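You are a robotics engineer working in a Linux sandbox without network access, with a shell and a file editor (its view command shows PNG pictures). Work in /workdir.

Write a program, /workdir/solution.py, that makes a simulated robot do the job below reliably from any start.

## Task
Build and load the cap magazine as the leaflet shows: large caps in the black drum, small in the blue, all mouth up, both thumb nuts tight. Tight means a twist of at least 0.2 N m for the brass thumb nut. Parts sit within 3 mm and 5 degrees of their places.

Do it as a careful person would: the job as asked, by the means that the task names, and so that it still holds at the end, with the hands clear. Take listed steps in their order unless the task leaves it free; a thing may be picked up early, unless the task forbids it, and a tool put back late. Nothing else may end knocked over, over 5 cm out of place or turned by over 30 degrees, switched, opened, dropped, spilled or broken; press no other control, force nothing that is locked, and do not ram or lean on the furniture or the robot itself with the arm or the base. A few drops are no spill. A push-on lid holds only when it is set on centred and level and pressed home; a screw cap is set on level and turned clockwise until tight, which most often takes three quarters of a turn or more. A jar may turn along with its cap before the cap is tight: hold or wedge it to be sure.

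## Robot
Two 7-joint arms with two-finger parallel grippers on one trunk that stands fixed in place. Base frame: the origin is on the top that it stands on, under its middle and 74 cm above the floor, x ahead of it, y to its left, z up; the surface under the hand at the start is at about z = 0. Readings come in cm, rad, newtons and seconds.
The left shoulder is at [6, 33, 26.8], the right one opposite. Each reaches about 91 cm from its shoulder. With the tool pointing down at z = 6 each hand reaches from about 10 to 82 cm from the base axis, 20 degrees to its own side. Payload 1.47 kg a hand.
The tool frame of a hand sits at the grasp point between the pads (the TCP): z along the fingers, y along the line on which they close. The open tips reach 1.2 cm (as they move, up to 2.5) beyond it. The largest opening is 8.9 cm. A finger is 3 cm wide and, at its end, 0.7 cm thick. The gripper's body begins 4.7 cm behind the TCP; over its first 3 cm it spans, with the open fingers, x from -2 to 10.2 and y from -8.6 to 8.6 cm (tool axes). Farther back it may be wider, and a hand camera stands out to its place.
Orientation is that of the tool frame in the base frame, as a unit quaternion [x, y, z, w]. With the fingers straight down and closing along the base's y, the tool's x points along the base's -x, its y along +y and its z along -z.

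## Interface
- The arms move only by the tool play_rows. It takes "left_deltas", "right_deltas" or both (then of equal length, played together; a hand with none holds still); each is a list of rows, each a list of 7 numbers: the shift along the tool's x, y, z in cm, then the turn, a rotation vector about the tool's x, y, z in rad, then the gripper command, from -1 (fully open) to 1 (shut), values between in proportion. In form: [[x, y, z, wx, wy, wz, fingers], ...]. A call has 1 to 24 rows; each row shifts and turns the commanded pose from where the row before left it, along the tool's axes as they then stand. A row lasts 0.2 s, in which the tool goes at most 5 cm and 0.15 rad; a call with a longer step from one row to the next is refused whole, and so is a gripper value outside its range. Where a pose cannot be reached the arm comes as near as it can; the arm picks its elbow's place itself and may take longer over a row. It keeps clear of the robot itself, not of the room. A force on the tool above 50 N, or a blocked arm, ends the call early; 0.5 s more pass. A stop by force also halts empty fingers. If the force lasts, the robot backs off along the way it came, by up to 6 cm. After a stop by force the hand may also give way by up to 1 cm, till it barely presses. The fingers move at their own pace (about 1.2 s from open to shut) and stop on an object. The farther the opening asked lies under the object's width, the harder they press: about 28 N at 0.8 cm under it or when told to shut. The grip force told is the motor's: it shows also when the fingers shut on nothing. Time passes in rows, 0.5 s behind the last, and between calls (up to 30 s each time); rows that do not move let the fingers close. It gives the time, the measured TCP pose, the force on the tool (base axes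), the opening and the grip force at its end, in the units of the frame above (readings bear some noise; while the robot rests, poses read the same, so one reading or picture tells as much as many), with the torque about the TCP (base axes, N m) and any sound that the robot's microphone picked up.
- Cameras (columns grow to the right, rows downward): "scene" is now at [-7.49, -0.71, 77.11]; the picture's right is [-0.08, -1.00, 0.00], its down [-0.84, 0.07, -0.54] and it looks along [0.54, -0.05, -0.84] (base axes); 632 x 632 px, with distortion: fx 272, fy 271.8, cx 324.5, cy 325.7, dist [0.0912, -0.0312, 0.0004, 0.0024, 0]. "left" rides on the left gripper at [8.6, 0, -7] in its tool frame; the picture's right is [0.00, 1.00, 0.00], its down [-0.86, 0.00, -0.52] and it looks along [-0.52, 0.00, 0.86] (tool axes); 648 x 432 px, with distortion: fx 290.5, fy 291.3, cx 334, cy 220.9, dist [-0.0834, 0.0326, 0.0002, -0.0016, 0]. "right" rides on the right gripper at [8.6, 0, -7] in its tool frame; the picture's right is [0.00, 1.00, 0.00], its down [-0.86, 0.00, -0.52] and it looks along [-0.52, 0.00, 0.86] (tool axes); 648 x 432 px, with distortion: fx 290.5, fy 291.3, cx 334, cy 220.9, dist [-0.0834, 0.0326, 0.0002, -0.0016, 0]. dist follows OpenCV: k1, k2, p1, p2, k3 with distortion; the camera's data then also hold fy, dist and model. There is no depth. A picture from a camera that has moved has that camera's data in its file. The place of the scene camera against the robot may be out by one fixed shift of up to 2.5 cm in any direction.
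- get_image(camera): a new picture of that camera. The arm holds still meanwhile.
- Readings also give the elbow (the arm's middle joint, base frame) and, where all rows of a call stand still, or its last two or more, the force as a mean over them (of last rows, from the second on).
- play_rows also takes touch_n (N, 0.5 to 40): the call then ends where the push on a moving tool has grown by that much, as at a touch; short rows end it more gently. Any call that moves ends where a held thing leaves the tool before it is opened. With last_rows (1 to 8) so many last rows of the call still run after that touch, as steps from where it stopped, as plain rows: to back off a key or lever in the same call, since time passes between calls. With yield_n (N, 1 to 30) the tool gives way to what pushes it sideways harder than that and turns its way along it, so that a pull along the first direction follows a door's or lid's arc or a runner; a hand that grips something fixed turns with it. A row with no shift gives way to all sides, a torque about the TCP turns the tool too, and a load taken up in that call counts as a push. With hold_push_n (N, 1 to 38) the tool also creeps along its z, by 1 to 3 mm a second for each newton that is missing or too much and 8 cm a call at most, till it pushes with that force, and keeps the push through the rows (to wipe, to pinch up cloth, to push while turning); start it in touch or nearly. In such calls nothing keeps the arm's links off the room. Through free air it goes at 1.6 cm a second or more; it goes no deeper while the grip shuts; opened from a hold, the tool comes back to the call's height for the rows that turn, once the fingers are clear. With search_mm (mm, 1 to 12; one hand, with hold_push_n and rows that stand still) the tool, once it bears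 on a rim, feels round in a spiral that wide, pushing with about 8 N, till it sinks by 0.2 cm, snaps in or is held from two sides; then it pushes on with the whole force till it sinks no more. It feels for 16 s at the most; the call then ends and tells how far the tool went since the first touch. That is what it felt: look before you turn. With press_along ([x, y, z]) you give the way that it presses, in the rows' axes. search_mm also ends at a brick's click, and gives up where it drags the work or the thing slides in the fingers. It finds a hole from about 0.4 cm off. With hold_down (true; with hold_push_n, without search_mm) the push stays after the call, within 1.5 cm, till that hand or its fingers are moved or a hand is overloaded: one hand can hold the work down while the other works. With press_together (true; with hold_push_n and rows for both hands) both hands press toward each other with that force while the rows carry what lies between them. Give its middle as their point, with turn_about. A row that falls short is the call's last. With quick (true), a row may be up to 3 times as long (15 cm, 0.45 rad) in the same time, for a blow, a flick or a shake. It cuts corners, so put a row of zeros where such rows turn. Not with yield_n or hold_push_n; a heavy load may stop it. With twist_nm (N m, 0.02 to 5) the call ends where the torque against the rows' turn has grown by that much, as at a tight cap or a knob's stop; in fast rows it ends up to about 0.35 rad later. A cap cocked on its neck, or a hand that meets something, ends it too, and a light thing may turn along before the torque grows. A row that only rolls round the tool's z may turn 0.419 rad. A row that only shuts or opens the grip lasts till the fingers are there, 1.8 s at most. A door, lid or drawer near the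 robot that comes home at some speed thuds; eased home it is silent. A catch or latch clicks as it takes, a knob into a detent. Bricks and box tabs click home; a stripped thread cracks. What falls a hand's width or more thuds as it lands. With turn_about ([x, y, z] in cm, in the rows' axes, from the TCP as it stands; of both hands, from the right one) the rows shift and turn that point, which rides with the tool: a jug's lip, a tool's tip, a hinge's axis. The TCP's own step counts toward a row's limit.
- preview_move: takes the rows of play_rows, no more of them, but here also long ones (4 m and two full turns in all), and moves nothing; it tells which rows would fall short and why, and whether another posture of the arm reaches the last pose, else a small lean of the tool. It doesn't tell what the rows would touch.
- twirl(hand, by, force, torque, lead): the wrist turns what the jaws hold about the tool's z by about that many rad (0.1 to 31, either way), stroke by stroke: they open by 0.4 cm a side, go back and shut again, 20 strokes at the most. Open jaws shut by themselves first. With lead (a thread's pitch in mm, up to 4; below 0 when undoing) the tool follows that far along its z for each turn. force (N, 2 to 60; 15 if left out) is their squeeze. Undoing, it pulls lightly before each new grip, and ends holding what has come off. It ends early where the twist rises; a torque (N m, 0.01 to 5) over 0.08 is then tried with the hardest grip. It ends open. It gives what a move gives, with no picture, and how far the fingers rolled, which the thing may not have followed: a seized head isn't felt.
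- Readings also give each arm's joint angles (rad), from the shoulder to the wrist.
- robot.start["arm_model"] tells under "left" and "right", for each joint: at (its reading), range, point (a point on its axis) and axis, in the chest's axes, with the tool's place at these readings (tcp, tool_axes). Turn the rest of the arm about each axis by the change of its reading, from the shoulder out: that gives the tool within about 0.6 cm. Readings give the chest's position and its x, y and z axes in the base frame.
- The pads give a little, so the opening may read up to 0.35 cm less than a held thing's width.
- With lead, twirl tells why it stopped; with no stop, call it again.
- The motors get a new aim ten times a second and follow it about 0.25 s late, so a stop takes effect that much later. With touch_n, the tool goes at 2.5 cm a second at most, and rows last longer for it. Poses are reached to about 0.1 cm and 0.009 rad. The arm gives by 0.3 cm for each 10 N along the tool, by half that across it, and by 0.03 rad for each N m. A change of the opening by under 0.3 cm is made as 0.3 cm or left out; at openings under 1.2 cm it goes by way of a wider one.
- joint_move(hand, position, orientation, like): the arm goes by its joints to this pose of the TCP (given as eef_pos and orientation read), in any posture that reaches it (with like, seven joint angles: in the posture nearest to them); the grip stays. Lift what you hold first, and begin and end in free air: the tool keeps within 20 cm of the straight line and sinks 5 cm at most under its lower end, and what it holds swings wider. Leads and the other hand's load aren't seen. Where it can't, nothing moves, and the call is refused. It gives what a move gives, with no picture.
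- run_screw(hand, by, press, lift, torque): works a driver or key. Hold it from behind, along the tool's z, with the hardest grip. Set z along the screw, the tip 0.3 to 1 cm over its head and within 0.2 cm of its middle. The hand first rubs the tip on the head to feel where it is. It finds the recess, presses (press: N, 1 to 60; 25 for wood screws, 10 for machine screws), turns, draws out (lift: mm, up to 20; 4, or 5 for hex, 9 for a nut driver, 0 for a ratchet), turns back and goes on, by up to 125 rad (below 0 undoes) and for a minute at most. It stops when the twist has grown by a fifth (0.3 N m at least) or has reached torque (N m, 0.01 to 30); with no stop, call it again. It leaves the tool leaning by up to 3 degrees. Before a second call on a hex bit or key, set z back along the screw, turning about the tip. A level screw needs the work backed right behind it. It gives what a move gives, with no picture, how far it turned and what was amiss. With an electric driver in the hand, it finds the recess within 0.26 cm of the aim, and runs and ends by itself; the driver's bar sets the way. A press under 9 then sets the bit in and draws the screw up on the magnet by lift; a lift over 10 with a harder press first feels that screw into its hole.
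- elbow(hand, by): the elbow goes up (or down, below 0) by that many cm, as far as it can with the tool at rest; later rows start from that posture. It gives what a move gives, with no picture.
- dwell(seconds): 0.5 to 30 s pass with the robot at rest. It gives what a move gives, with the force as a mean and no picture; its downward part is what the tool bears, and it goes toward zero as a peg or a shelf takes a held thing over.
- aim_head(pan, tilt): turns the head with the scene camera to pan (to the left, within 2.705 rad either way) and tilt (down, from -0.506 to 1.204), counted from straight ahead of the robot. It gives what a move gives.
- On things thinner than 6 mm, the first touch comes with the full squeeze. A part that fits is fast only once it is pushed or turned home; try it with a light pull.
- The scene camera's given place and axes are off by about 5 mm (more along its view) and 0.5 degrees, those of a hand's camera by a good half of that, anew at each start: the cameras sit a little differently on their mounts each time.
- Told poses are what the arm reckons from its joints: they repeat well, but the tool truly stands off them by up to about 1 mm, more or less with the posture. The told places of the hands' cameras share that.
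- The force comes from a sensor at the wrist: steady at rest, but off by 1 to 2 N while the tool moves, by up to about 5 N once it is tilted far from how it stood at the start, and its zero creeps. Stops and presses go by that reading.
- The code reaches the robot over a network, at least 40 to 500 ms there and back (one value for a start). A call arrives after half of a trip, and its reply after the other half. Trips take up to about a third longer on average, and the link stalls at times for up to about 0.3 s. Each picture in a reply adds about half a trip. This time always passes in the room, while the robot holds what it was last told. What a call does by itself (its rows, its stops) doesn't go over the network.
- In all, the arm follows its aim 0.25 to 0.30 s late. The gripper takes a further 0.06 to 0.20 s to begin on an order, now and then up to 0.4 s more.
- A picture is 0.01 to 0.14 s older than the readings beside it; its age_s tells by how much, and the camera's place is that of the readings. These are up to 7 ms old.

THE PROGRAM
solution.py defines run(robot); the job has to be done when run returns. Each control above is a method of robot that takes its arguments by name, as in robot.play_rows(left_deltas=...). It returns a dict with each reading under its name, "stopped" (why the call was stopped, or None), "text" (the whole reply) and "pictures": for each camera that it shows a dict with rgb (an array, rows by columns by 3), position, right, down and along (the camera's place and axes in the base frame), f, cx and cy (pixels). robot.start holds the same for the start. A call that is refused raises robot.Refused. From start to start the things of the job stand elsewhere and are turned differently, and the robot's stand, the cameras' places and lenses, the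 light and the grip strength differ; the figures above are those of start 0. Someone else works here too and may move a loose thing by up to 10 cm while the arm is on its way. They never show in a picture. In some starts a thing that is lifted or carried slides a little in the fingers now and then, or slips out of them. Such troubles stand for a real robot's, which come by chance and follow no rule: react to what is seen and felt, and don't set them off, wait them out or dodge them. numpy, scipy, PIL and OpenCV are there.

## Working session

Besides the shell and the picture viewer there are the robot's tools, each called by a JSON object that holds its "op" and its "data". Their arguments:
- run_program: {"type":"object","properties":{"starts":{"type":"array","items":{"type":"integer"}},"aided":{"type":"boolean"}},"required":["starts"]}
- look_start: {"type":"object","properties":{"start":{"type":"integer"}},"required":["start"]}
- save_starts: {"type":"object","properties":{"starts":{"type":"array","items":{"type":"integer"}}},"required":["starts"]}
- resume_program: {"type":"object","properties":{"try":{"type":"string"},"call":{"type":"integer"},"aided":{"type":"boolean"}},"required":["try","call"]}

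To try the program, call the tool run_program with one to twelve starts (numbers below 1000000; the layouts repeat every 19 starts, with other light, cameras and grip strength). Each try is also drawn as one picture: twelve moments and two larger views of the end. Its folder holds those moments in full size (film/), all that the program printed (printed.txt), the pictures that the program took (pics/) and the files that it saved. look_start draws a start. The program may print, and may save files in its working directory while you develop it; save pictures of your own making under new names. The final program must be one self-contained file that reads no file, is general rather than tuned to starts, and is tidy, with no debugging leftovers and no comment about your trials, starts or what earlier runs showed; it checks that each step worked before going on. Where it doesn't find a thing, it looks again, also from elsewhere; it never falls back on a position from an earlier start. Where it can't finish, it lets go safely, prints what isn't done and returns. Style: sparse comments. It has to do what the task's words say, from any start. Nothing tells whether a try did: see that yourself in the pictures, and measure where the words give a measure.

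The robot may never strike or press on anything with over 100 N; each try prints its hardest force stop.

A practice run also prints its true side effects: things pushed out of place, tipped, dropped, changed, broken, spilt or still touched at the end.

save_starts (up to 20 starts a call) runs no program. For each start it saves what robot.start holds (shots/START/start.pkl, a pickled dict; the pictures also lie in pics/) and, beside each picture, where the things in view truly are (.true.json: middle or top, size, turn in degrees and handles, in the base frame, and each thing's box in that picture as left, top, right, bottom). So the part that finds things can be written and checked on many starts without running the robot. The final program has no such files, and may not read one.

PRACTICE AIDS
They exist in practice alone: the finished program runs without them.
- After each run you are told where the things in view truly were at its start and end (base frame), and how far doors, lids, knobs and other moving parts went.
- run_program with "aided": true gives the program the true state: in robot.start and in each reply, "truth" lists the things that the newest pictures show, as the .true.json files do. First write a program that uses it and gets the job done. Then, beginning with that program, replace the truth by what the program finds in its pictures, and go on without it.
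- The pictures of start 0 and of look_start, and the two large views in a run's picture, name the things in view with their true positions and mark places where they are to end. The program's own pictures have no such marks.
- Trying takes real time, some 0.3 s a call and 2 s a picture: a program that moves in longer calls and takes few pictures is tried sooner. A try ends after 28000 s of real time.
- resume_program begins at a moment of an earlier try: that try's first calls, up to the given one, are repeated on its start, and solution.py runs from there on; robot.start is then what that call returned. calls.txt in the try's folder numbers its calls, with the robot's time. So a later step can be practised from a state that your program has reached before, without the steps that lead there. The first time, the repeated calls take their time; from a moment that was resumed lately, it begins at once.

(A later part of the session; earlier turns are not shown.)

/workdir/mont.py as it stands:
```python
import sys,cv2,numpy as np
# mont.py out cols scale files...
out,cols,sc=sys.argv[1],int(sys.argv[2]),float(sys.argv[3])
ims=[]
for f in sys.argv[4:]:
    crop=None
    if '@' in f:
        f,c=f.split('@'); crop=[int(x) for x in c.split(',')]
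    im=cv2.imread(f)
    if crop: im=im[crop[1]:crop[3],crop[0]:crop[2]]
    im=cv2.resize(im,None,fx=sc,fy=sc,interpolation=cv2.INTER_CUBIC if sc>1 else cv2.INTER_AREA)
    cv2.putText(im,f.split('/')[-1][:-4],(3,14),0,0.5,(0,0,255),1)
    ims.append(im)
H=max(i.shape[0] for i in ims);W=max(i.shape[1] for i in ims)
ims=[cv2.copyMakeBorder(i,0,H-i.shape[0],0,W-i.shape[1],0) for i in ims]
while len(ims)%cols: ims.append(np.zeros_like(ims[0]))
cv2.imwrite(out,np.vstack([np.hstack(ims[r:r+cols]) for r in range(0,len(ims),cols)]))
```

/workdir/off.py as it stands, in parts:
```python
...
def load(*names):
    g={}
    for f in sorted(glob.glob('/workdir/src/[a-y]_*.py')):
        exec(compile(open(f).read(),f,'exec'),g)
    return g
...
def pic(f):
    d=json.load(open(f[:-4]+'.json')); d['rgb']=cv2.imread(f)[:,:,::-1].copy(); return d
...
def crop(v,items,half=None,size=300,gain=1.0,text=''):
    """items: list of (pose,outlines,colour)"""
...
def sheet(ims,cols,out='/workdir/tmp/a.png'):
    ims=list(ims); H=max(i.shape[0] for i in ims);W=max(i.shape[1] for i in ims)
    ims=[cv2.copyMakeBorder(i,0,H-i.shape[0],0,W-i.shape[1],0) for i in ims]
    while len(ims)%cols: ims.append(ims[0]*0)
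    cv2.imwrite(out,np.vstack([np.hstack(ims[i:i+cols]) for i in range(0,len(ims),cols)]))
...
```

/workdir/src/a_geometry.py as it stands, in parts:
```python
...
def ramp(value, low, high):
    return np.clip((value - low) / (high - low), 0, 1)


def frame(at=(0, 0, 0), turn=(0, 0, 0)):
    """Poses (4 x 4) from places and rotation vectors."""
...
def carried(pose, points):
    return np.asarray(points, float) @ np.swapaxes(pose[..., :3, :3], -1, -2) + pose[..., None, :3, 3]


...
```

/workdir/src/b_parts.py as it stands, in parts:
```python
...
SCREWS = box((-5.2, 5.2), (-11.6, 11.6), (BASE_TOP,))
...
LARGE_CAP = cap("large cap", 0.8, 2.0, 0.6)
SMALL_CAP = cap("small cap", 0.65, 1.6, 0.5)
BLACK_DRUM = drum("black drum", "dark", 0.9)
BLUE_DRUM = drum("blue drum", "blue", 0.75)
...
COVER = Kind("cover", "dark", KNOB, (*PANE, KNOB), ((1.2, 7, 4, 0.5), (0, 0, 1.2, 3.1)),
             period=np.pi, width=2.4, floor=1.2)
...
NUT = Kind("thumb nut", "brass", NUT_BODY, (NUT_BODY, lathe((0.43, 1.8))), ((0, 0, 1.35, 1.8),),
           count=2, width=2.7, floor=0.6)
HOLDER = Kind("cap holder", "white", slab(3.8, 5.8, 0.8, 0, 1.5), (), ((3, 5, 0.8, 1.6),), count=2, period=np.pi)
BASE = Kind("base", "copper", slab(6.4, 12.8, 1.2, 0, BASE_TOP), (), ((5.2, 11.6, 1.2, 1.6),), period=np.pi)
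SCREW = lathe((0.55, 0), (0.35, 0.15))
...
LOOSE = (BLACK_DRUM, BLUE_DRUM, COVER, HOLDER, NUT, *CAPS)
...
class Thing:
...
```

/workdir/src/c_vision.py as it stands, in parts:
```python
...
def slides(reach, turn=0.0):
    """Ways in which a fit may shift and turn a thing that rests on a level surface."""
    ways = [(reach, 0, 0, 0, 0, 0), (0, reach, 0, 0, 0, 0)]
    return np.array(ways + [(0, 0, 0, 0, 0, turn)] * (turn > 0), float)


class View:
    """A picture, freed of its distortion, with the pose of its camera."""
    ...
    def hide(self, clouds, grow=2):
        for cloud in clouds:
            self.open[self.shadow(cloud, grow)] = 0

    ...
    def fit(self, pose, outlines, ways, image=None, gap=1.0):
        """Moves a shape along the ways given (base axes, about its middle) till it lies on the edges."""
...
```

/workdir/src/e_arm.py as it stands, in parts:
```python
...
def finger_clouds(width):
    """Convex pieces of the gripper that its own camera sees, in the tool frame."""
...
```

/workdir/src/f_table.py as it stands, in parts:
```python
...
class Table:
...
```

```bash
cd /workdir && ls runs/008_start12; cat runs/008_start12/log.txt | cut -c1-230; echo; cat runs/008_start8/log.txt | cut -c1-230 | head -40; python mont.py tmp/a.png 4 0.75 $(ls runs/008_start12/pics/*.png | tail -n +4) $(ls runs/008_start8/pics/*.png | tail -n +4)
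```

```text
calls.txt
film
film.png
log.txt
pics
printed.txt
solution.py
states.pkl
[1] t=1.1 play_rows l n=2  [42.63 17.8  37.91] yaw -0.0 tilt 0.1 w=8.88 gf=0.0 F=[-0.7, 0.0, -0.1] q=[0.7, -0.3, -0.2, 1.9, -0.1, 1.5, -2.7]  {"left joints allow a turn about the tool's z of": [0.349, -5.934]}
[2] t=4.8 joint_move l n=0  [31.99 33.01 39.04] yaw -180.0 tilt 0.4 w=8.88 gf=0.1 F=[-0.1, -0.1, -0.1] q=[-0.0, -0.7, 0.0, 2.2, 0.0, 1.7, -0.0]  
[3] t=6.0 play_rows r n=2  [ 35.75 -15.87  38.01] yaw -0.0 tilt 0.0 w=8.88 gf=0.1 F=[0.2, -0.4, -0.3] q=[1.0, -0.5, -0.4, 2.0, -0.2, 1.6, -2.4]  {"right joints allow a turn about the tool's z of": [6.283, -1.745]}
[4] t=9.5 joint_move r n=0  [ 32.02 -32.96  38.97] yaw 179.9 tilt 0.2 w=8.88 gf=0.0 F=[-0.1, 0.1, -0.3] q=[0.0, -0.7, -0.0, 2.2, 0.0, 1.7, 0.0]  
[5] picture scene
[6] t=12.1 joint_move l n=0  [17.78 56.23 38.98] yaw -116.9 tilt 0.4 w=8.88 gf=0.0 F=[-0.4, 0.0, -0.3] q=[-1.1, -0.7, 0.0, 2.2, 0.0, 1.7, -0.0]  
[7] t=14.2 joint_move r n=0  [ 17.73 -56.18  38.98] yaw 117.0 tilt 0.3 w=8.88 gf=0.0 F=[0.2, 0.0, -0.4] q=[-1.1, -0.7, 0.0, 2.2, 0.0, 1.7, -0.0]  
[8] t=18.7 play_rows l n=18  [ 35.78 -13.3   18.49] yaw 120.0 tilt 17.7 w=8.88 gf=0.1 F=[-0.1, -0.1, 0.0] q=[-1.5, -0.9, 2.0, 1.3, 0.6, 1.7, -0.4]  {"left joints allow a turn about the tool's z of": [2.793, -3.665]}
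[9] picture left
[10] t=22.9 play_rows l n=16  [31.87  0.46 10.87] yaw -119.9 tilt 17.3 w=8.88 gf=0.0 F=[-0.4, -0.1, 0.1] q=[-0.8, -0.8, 1.5, 2.4, 1.2, 1.3, 1.0]  {"left joints allow a turn about the tool's z of": [5.585, -2.094]}
[11] picture left
[12] t=28.9 play_rows l n=24  [29.42 -3.02 12.97] yaw 66.2 tilt 2.9 w=8.88 gf=0.1 F=[0.0, -0.1, -0.2] q=[-0.7, -0.4, 1.6, 2.3, 0.4, 0.9, -1.3]  {"left joints allow a turn about the tool's z of": [2.094, -2.618]}
[13] t=30.6 play_rows l n=5  [28.92 -3.71 13.45] yaw 30.0 tilt 0.1 w=8.88 gf=0.0 F=[0.2, 0.1, -0.2] q=[-0.6, -0.2, 1.6, 2.3, 0.2, 0.8, -1.8]  {"left joints allow a turn about the tool's z of": [2.094, -3.491]}
[14] picture left
[15] t=36.0 play_rows l n=21  [36.   -2.82 13.11] yaw -180.0 tilt 17.2 w=8.88 gf=0.1 F=[-0.3, -0.1, -0.1] q=[-1.3, -0.8, 1.8, 1.9, 0.9, 1.5, 0.2]  {"left joints allow a turn about the tool's z of": [3.491, -2.967]}
[16] picture left
[17] t=40.4 play_rows l n=15  [17.77 56.19 39.  ] yaw -117.1 tilt 0.3 w=8.88 gf=0.0 F=[-0.2, -0.1, -0.1] q=[-1.1, -0.7, 0.0, 2.2, 0.0, 1.7, -0.0]  {"left joints allow a turn about the tool's z of": [4.712, -4.189]}
[18] t=45.0 play_rows r n=16  [38.81  4.95 18.88] yaw -135.2 tilt 17.2 w=8.88 gf=0.0 F=[0.0, -0.4, -0.2] q=[-1.5, -0.7, 2.0, 1.6, 0.5, 1.6, -0.3]  {"right joints allow a turn about the tool's z of": [3.665, -2.967]}
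[19] picture right
[20] t=49.2 play_rows r n=15  [31.33 -7.41 10.96] yaw 105.0 tilt 17.3 w=8.88 gf=0.2 F=[-0.2, 0.5, 0.3] q=[-0.7, -0.8, 1.3, 2.6, 1.2, 1.2, 1.1]  {"right joints allow a turn about the tool's z of": [1.92, -4.363]}
[21] picture right
[22] t=55.8 play_rows r n=24  [28.89 -4.14 12.79] yaw -80.6 tilt 4.0 w=8.88 gf=0.0 F=[-0.1, -0.2, -0.2] q=[-0.3, -0.4, 1.2, 2.5, 0.4, 0.9, -1.1]  {"right joints allow a turn about the tool's z of": [3.142, -2.094]}
[23] t=57.9 play_rows r n=7  [28.12 -3.15 13.31] yaw -29.4 tilt 0.0 w=8.88 gf=0.1 F=[0.4, 0.1, -0.3] q=[-0.0, -0.3, 0.9, 2.5, 0.3, 0.8, -2.0]  {"right joints allow a turn about the tool's z of": [4.363, -1.222]}
[24] picture right
[25] t=63.2 play_rows r n=21  [36.53 -3.39 13.07] yaw 179.5 tilt 17.2 w=8.88 gf=0.1 F=[0.2, 0.0, 0.0] q=[-1.3, -0.6, 1.8, 2.1, 0.7, 1.3, 0.2]  {"right joints allow a turn about the tool's z of": [3.142, -3.491]}
[26] picture right
[27] t=67.0 play_rows r n=14  [27.84  4.45 15.2 ] yaw -74.9 tilt 17.2 w=8.88 gf=0.2 F=[0.3, -0.2, -0.7] q=[-0.9, -0.3, 2.0, 2.1, 0.1, 1.2, -0.8]  {"right joints allow a turn about the tool's z of": [2.618, -2.269]}
[28] picture right
[29] t=72.9 play_rows r n=24  [27.99 -9.47 14.59] yaw 98.0 tilt 17.5 w=8.88 gf=0.1 F=[-0.1, 0.1, 0.1] q=[-0.4, -0.9, 1.0, 2.7, 1.1, 1.3, 1.3]  {"right joints allow a turn about the tool's z of": [1.745, -5.934]}
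[30] t=74.1 play_rows r n=3  [ 28.07 -11.24  14.55] yaw 74.7 tilt 17.1 w=8.88 gf=0.0 F=[-0.2, -0.1, 0.0] q=[-0.4, -1.1, 1.0, 2.8, 1.2, 1.3, 1.7]  {"right joints allow a turn about the tool's z of": [1.396, -6.283]}
[31] picture right
  calibrate 23 [29.99 -3.01  0.  ] yaw -0.1 tilt 0.0 {'left': (array([-0.42,  0.23,  0.29]), array([0.25, 0.12, 0.28])), 'right': (array([-0.04,  0.28, -0.63]), array([ 0.15, -0.21,  0.05]))} rms 0.84
  absorb: {'black drum': 1, 'blue drum': 0, 'cover': 1, 'cap holder': 1, 'thumb nut': 1, 'large cap': 4, 'small cap': 4} unseen 1061
  absorb: {'black drum': 1, 'blue drum': 0, 'cover': 1, 'cap holder': 1, 'thumb nut': 1, 'large cap': 4, 'small cap': 6} unseen 1009
  absorb: {'black drum': 1, 'blue drum': 1, 'cover': 1, 'cap holder': 1, 'thumb nut': 1, 'large cap': 3, 'small cap': 6} unseen 970
  absorb: {'black drum': 1, 'blue drum': 1, 'cover': 1, 'cap holder': 1, 'thumb nut': 1, 'large cap': 4, 'small cap': 5} unseen 943
  absorb: {'black drum': 1, 'blue drum': 1, 'cover': 1, 'cap holder': 2, 'thumb nut': 2, 'large cap': 4, 'small cap': 6} unseen 927
  absorb: {'black drum': 1, 'blue drum': 1, 'cover': 1, 'cap holder': 2, 'thumb nut': 2, 'large cap': 6, 'small cap': 6} unseen 923
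  absorb: {'black drum': 1, 'blue drum': 1, 'cover': 1, 'cap holder': 2, 'thumb nut': 2, 'large cap': 6, 'small cap': 6} unseen 905
  absorb: {'black drum': 1, 'blue drum': 1, 'cover': 1, 'cap holder': 2, 'thumb nut': 2, 'large cap': 6, 'small cap': 6} unseen 903
  absorb: {'black drum': 1, 'blue drum': 1, 'cover': 1, 'cap holder': 2, 'thumb nut': 2, 'large cap': 6, 'small cap': 6} unseen 899
  absorb: {'black drum': 1, 'blue drum': 1, 'cover': 1, 'cap holder': 2, 'thumb nut': 2, 'large cap': 6, 'small cap': 6} unseen 894
  leaflet [21.94 -9.54 -0.  ] yaw 0.3 tilt 0.0
    large cap [ 0.27 12.35  0.  ] yaw -0.0 tilt 0.0 0.28
    cap holder [22.22 19.61  0.  ] yaw 0.4 tilt 0.0 0.37
    large cap [41.38 14.11  0.  ] yaw -0.0 tilt 0.0 0.74
    small cap [ 21.47 -16.14   0.  ] yaw -0.0 tilt 0.0 0.77
    small cap [ 45.49 -25.26   0.  ] yaw -0.0 tilt 0.0 0.52
    cap holder [ 23.42 -27.09  -0.  ] yaw 0.1 tilt 0.0 0.49
    large cap [36.55 16.97  0.  ] yaw -0.0 tilt 0.0 0.57
    blue drum [ 36.4  -22.27   0.  ] yaw -0.0 tilt 0.0 0.49
    thumb nut [ 35.14 -33.73   0.  ] yaw -0.0 tilt 0.0 0.34
    small cap [  2.47 -24.61   0.  ] yaw -0.0 tilt 0.0 0.48
    cover [43.04 -0.35  0.  ] yaw 173.1 tilt 0.0 0.53
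    thumb nut [12.57 -7.94  0.  ] yaw -0.0 tilt 0.0 0.78
    small cap [ 17.84 -13.64   0.  ] yaw -0.0 tilt 0.0 0.79
    small cap [19.27 -9.79  0.  ] yaw -0.0 tilt 0.0 0.82
    small cap [17.79 -6.09  0.  ] yaw -0.0 tilt 0.0 0.78
    large cap [ 6.73 10.26  0.  ] yaw -0.0 tilt 0.0 0.51
    large cap [24.14 29.59  0.  ] yaw -0.0 tilt 0.0 0.33
    large cap [33.8  20.04  0.  ] yaw -0.0 tilt 0.0 0.42
    black drum [18.53  2.46  0.  ] yaw -0.0 tilt 0.0 0.6

[1] t=0.9 play_rows l n=1  [31.9   3.15 37.96] yaw -0.0 tilt 0.0 w=8.88 gf=0.0 F=[0.3, -0.3, 0.1] q=[0.7, -0.3, 0.1, 1.9, 0.0, 1.5, -2.3]  {"left joints allow a turn about the tool's z of": [0.698, -6.283]}
[2] t=4.3 joint_move l n=0  [31.97 33.01 39.02] yaw -179.9 tilt 0.3 w=8.88 gf=0.0 F=[0.3, -0.3, 0.1] q=[-0.0, -0.7, 0.0, 2.2, 0.0, 1.7, -0.0]  
[3] t=5.3 play_rows r n=2  [ 39.66 -23.83  37.99] yaw 0.1 tilt 0.2 w=8.88 gf=0.1 F=[0.0, 0.1, -0.3] q=[1.3, -0.6, -0.7, 2.0, -0.4, 1.7, -2.5]  {"right joints allow a turn about the tool's z of": [6.109, -1.396]}
[4] t=8.9 joint_move r n=0  [ 32.01 -33.01  39.02] yaw -179.9 tilt 0.0 w=8.88 gf=0.1 F=[-0.1, 0.4, 0.1] q=[0.0, -0.7, -0.0, 2.2, -0.0, 1.7, 0.0]  
[5] picture scene
[6] t=10.3 joint_move l n=0  [31.99 32.98 39.02] yaw 180.0 tilt 0.3 w=8.88 gf=0.2 F=[0.1, -0.2, 0.0] q=[-0.0, -0.7, 0.0, 2.2, 0.0, 1.7, -0.0]  
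[7] t=12.4 joint_move r n=0  [ 17.78 -56.17  39.01] yaw 116.6 tilt 0.4 w=8.88 gf=0.1 F=[-0.1, 0.3, 0.1] q=[-1.1, -0.7, 0.0, 2.2, 0.0, 1.7, -0.0]  
[8] t=15.5 play_rows l n=11  [59.61 -0.59 22.08] yaw 149.9 tilt 16.8 w=8.88 gf=0.1 F=[0.4, -0.3, 0.4] q=[0.2, 0.4, 0.4, 1.7, -0.2, 0.8, 0.2]  {"left joints allow a turn about the tool's z of": [3.665, -3.142]}
[9] picture left
[10] t=20.3 play_rows l n=18  [59.    4.2  10.82] yaw -104.9 tilt 17.0 w=8.88 gf=0.1 F=[0.7, -0.7, 0.3] q=[0.3, 0.5, 0.1, 1.7, 0.3, 0.9, 1.5]  {"left joints allow a turn about the tool's z of": [5.236, -1.745]}
[11] picture left
[12] t=26.5 play_rows l n=24  [54.07 -1.67 12.24] yaw 68.8 tilt 16.9 w=8.88 gf=0.1 F=[-0.1, 0.2, 0.4] q=[0.3, 0.7, 0.5, 1.5, -0.6, 1.3, -0.9]  {"left joints allow a turn about the tool's z of": [2.269, -4.189]}
[13] t=28.1 play_rows l n=5  [53.09 -2.9  12.42] yaw 29.9 tilt 17.1 w=8.88 gf=0.2 F=[0.2, 0.0, -0.2] q=[0.2, 0.6, 0.6, 1.7, -0.7, 1.0, -1.4]  {"left joints allow a turn about the tool's z of": [1.745, -4.712]}
[14] picture left
[15] t=33.6 play_rows l n=21  [60.22 -0.03 14.33] yaw 179.8 tilt 0.2 w=8.88 gf=0.1 F=[0.5, 0.2, -0.2] q=[0.4, 0.7, 0.3, 1.4, -0.2, 1.1, 0.6]  {"left joints allow a turn about the tool's z of": [4.014, -2.618]}
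[16] picture left
[17] t=36.8 play_rows l n=10  [59.01 -3.3  17.07] yaw 105.3 tilt 0.2 w=8.88 gf=0.0 F=[0.3, -0.1, 0.4] q=[0.3, 0.7, 0.5, 1.3, -0.3, 1.2, -0.5]  {"left joints allow a turn about the tool's z of": [2.793, -3.84]}
[18] picture left
[19] t=41.1 play_rows l n=12  [32.13 33.05 39.03] yaw 179.9 tilt 0.2 w=8.88 gf=0.1 F=[0.3, -0.4, -0.2] q=[-0.2, -0.7, 0.1, 2.2, 0.1, 1.7, -0.1]  {"left joints allow a turn about the tool's z of": [4.712, -4.712]}
[20] t=45.4 play_rows r n=18  [62.81  3.1  21.15] yaw -149.7 tilt 0.4 w=8.88 gf=0.0 F=[0.2, 0.0, 0.2] q=[0.2, 1.0, 0.9, 0.9, -0.7, 1.5, 0.3]  {"right joints allow a turn about the tool's z of": [2.967, -3.491]}
[21] picture right
[22] t=49.9 play_rows r n=16  [58.74 -3.57 10.86] yaw 104.8 tilt 17.0 w=8.88 gf=0.1 F=[-0.3, 0.3, 0.0] q=[-0.2, 0.7, 0.8, 1.7, -0.3, 0.9, 1.9]  {"right joints allow a turn about the tool's z of": [1.396, -5.411]}
[23] picture right
[24] t=56.0 play_rows r n=24  [53.87  2.16 12.24] yaw -68.8 tilt 17.1 w=8.88 gf=0.0 F=[0.3, 0.0, 0.0] q=[0.0, 0.9, 1.1, 1.4, -1.0, 1.5, -0.7]  {"right joints allow a turn about the tool's z of": [4.014, -2.443]}
[25] t=57.7 play_rows r n=5  [52.81  3.37 12.5 ] yaw -29.7 tilt 16.9 w=8.88 gf=0.1 F=[0.3, 0.1, -0.2] q=[-0.1, 0.9, 1.2, 1.7, -1.2, 1.3, -1.2]  {"right joints allow a turn about the tool's z of": [4.538, -1.745]}
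[26] picture right
[27] t=63.2 play_rows r n=21  [59.93  0.37 14.38] yaw 179.9 tilt 0.2 w=8.88 gf=0.0 F=[-0.1, 0.1, -0.2] q=[-0.0, 0.9, 0.9, 1.4, -0.7, 1.3, 0.9]  {"right joints allow a turn about the tool's z of": [2.269, -4.189]}
[28] picture right
[29] t=66.5 play_rows r n=10  [59.62  3.78 16.99] yaw -105.0 tilt 0.3 w=8.88 gf=0.1 F=[0.0, 0.1, 0.0] q=[-0.0, 1.0, 1.1, 1.2, -0.8, 1.4, -0.3]  {"right joints allow a turn about the tool's z of": [3.665, -2.793]}
[30] picture right
[31] t=72.6 play_rows r n=24  [54.11 -5.5  14.69] yaw 81.3 tilt 15.1 w=8.88 gf=0.0 F=[-0.4, 0.4, -0.1] q=[-0.3, 0.4, 0.9, 2.0, -0.1, 0.7, 2.3]  {"right joints allow a turn about the tool's z of": [0.873, -5.934]}
[32] t=73.8 play_rows r n=3  [53.49 -6.66 14.5 ] yaw 59.9 tilt 17.4 w=8.88 gf=0.2 F=[-0.1, -0.1, -0.4] q=[-0.3, 0.3, 0.8, 2.1, -0.1, 0.6, 2.6]  {"right joints allow a turn about the tool's z of": [0.524, -6.283]}
[33] picture right
  TROUBLE in survey: the right camera does not see the base's screws
Traceback (most recent call last):
  File "solution.py", line 1040, in run
    job.survey()
    ~~~~~~~~~~^^
  File "solution.py", line 1012, in g
    r = f(*a, **k)
```

View /workdir/tmp/a.png

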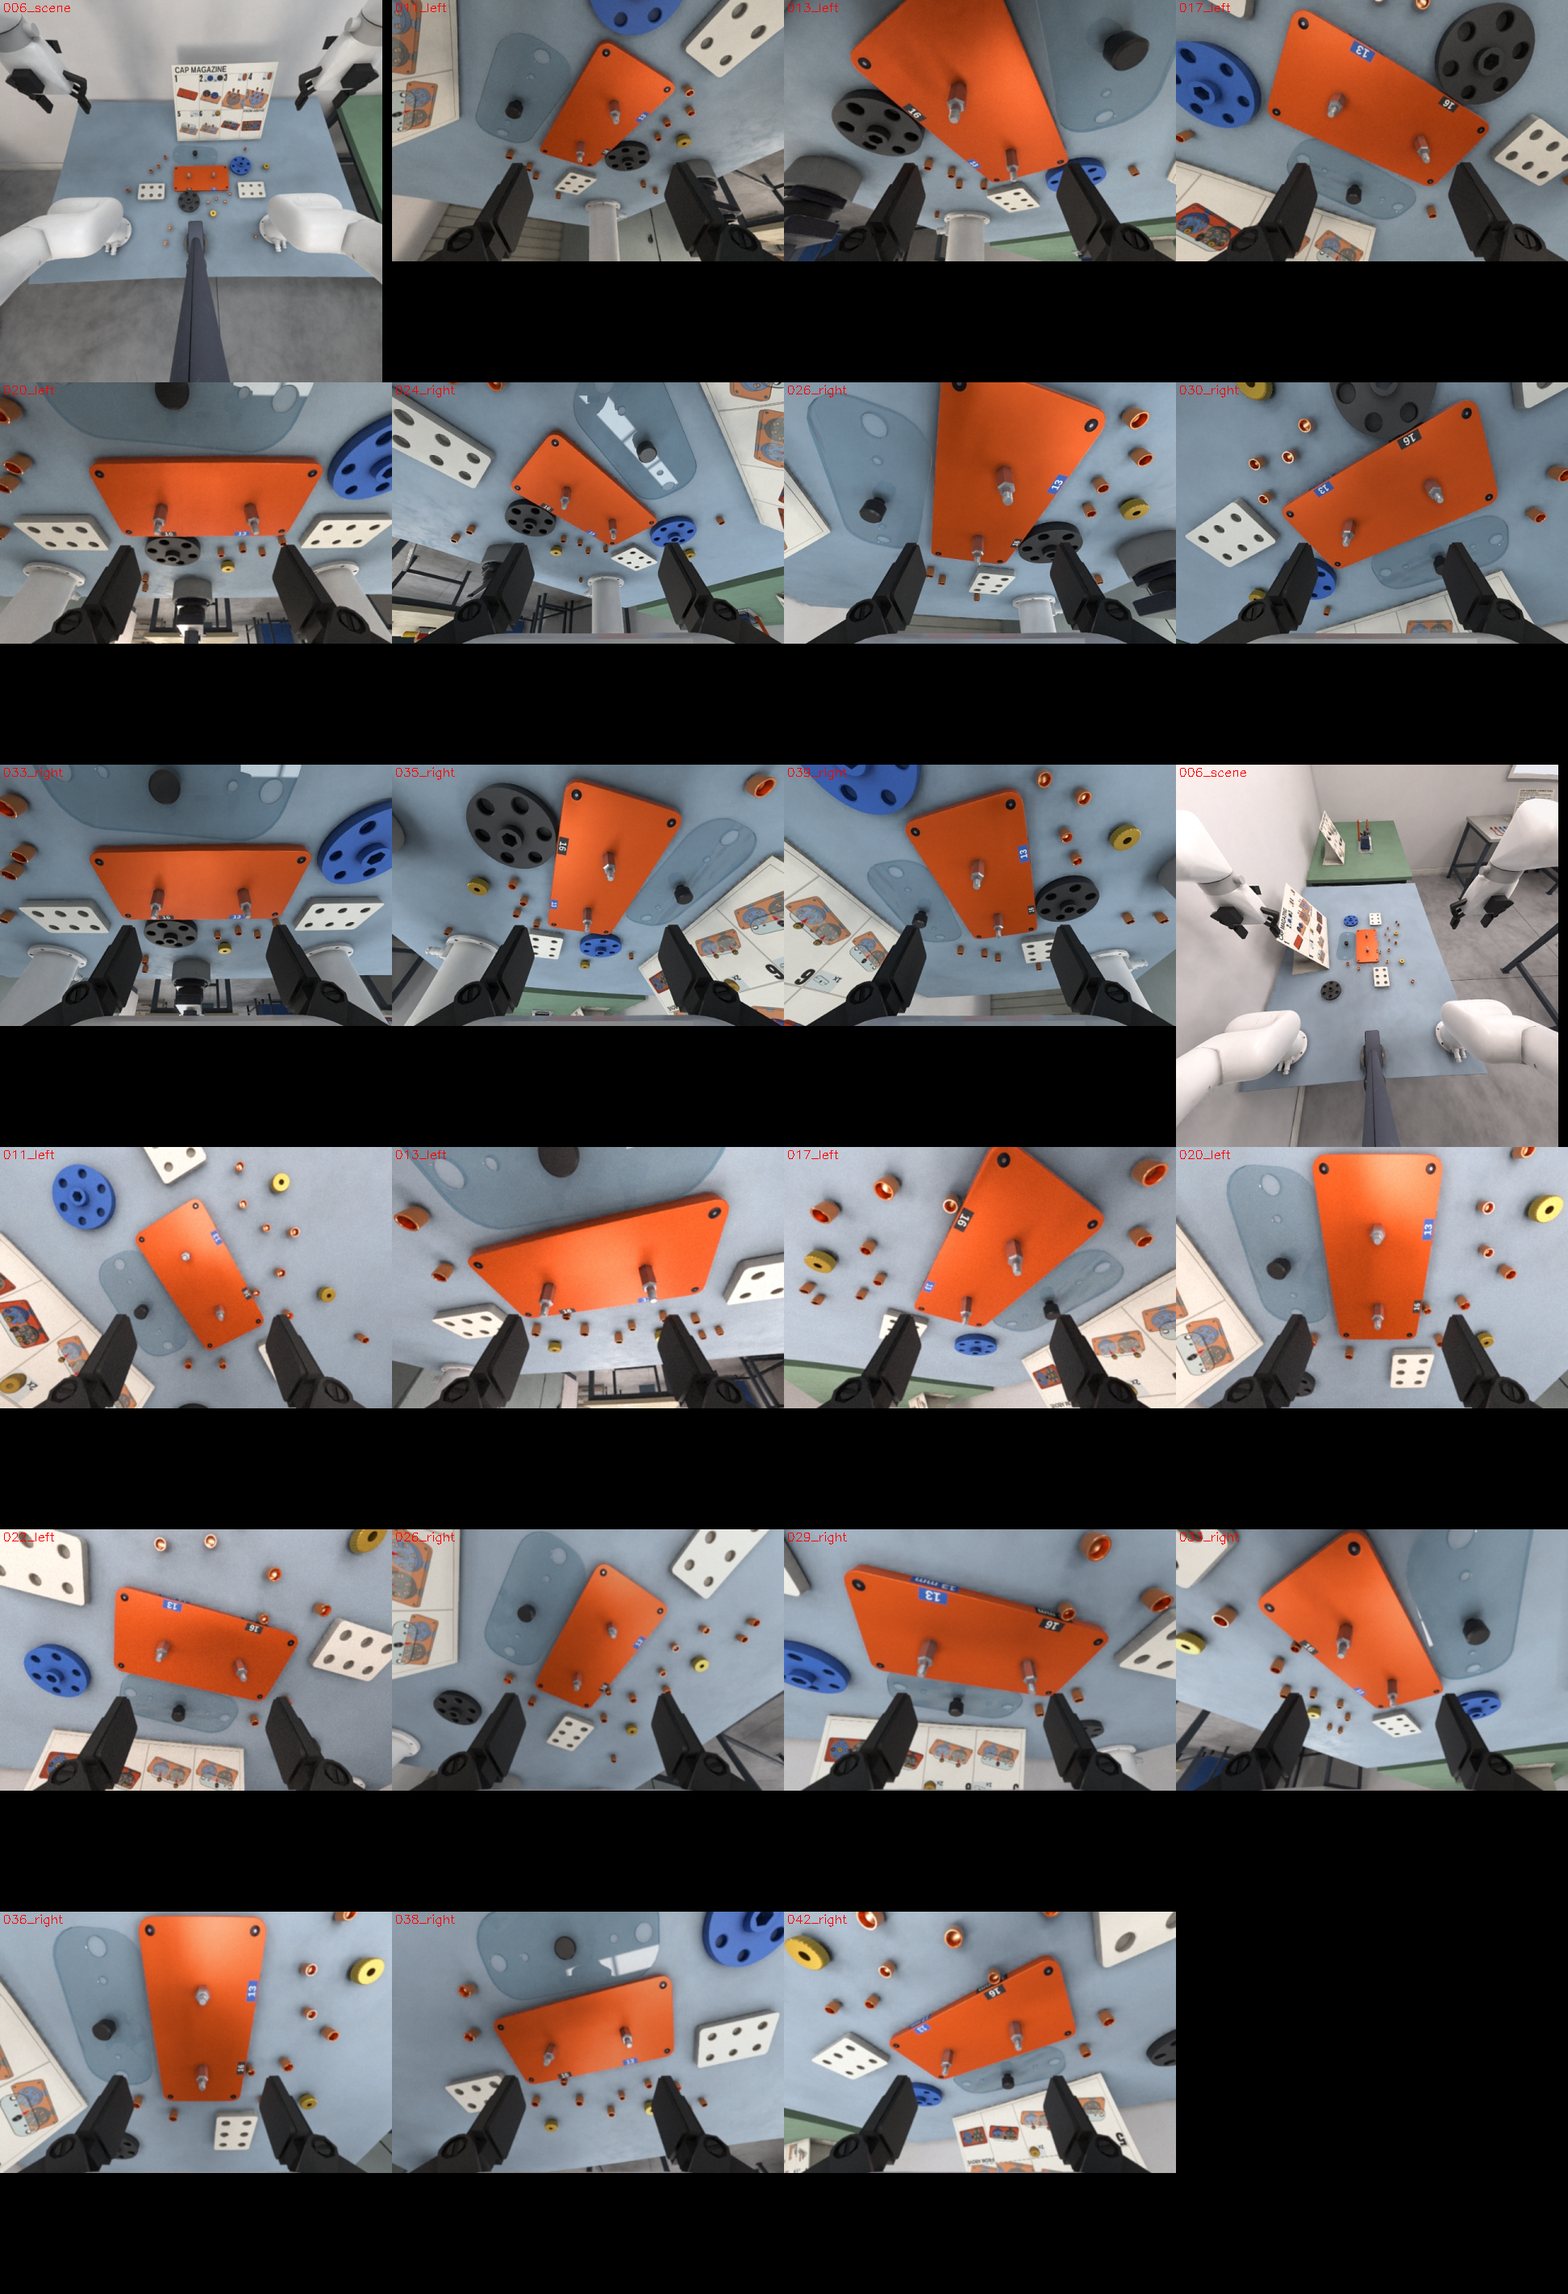

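```bash
cd /workdir && cat >> off.py <<'E'
KINDS={k.name:k for k in LOOSE}
NAMES={'large weld cap':LARGE_CAP,'small weld cap':SMALL_CAP,'brass thumb nut':NUT,'black drum':BLACK_DRUM,'blue drum':BLUE_DRUM,'clear cover':COVER,'large cap holder':HOLDER,'small cap holder':HOLDER}
def views(run,only=None,last_mount=True):
    """yields (n,file,state,view)"""
    d=glob.glob(f'/workdir/runs/{run}*')[0]; S=pickle.load(open(d+'/states.pkl','rb'))
    fs=[f for f in sorted(glob.glob(d+'/pics/*.png'),key=lambda f:int(f.split('/')[-1].split('_')[0])) if 'scene' not in f and '/000_' not in f]
    mounts={s['side']:s['mount'] for s in S.values()}
    for (n,s),f in zip(S.items(),fs):
        if only is not None and n not in only: continue
        v=View(pic(f),mounts[s['side']] if last_mount else s['mount']); v.hide([carried(s['pose'],c) for c in finger_clouds(s['width'])])
        yield n,f,s,v
def table_of(s):
    t=Table(s['bench'],s['bench']@s['leaflet']); t.loose=[Thing(KINDS[k],p,q) for k,p,q in s['loose']]; t.mounted=[Thing(KINDS[k],p) for k,p in s['mounted']]; return t
E
python - <<'E'
import sys; sys.path.insert(0,'/workdir')
from off import *
ims=[]
for run in ('008_start12','008_start8'):
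  for n,f,s,v in list(views(run))[1:8]:
    orange = ramp(v.colour[..., 0] - v.colour[..., 2], 0.3, 0.9)
    b,sc,_=v.fit(s['bench'],[BASE.body],slides(3,.05),orange)
    for sw in SCREWS:
        T,sc2,seen=v.fit(b@frame(sw),[SCREW],slides(.4),-v.colour[...,0])
        ims.append(crop(v,[(T,[SCREW],(0,255,0)),(b@frame(sw),[SCREW*.05],(255,255,0))],size=160,half=16,text=f'{n} {sc:.2f}\n{sc2:.2f} {seen:.2f}'))
sheet(ims,12)
E
```

```text
(no output)
```

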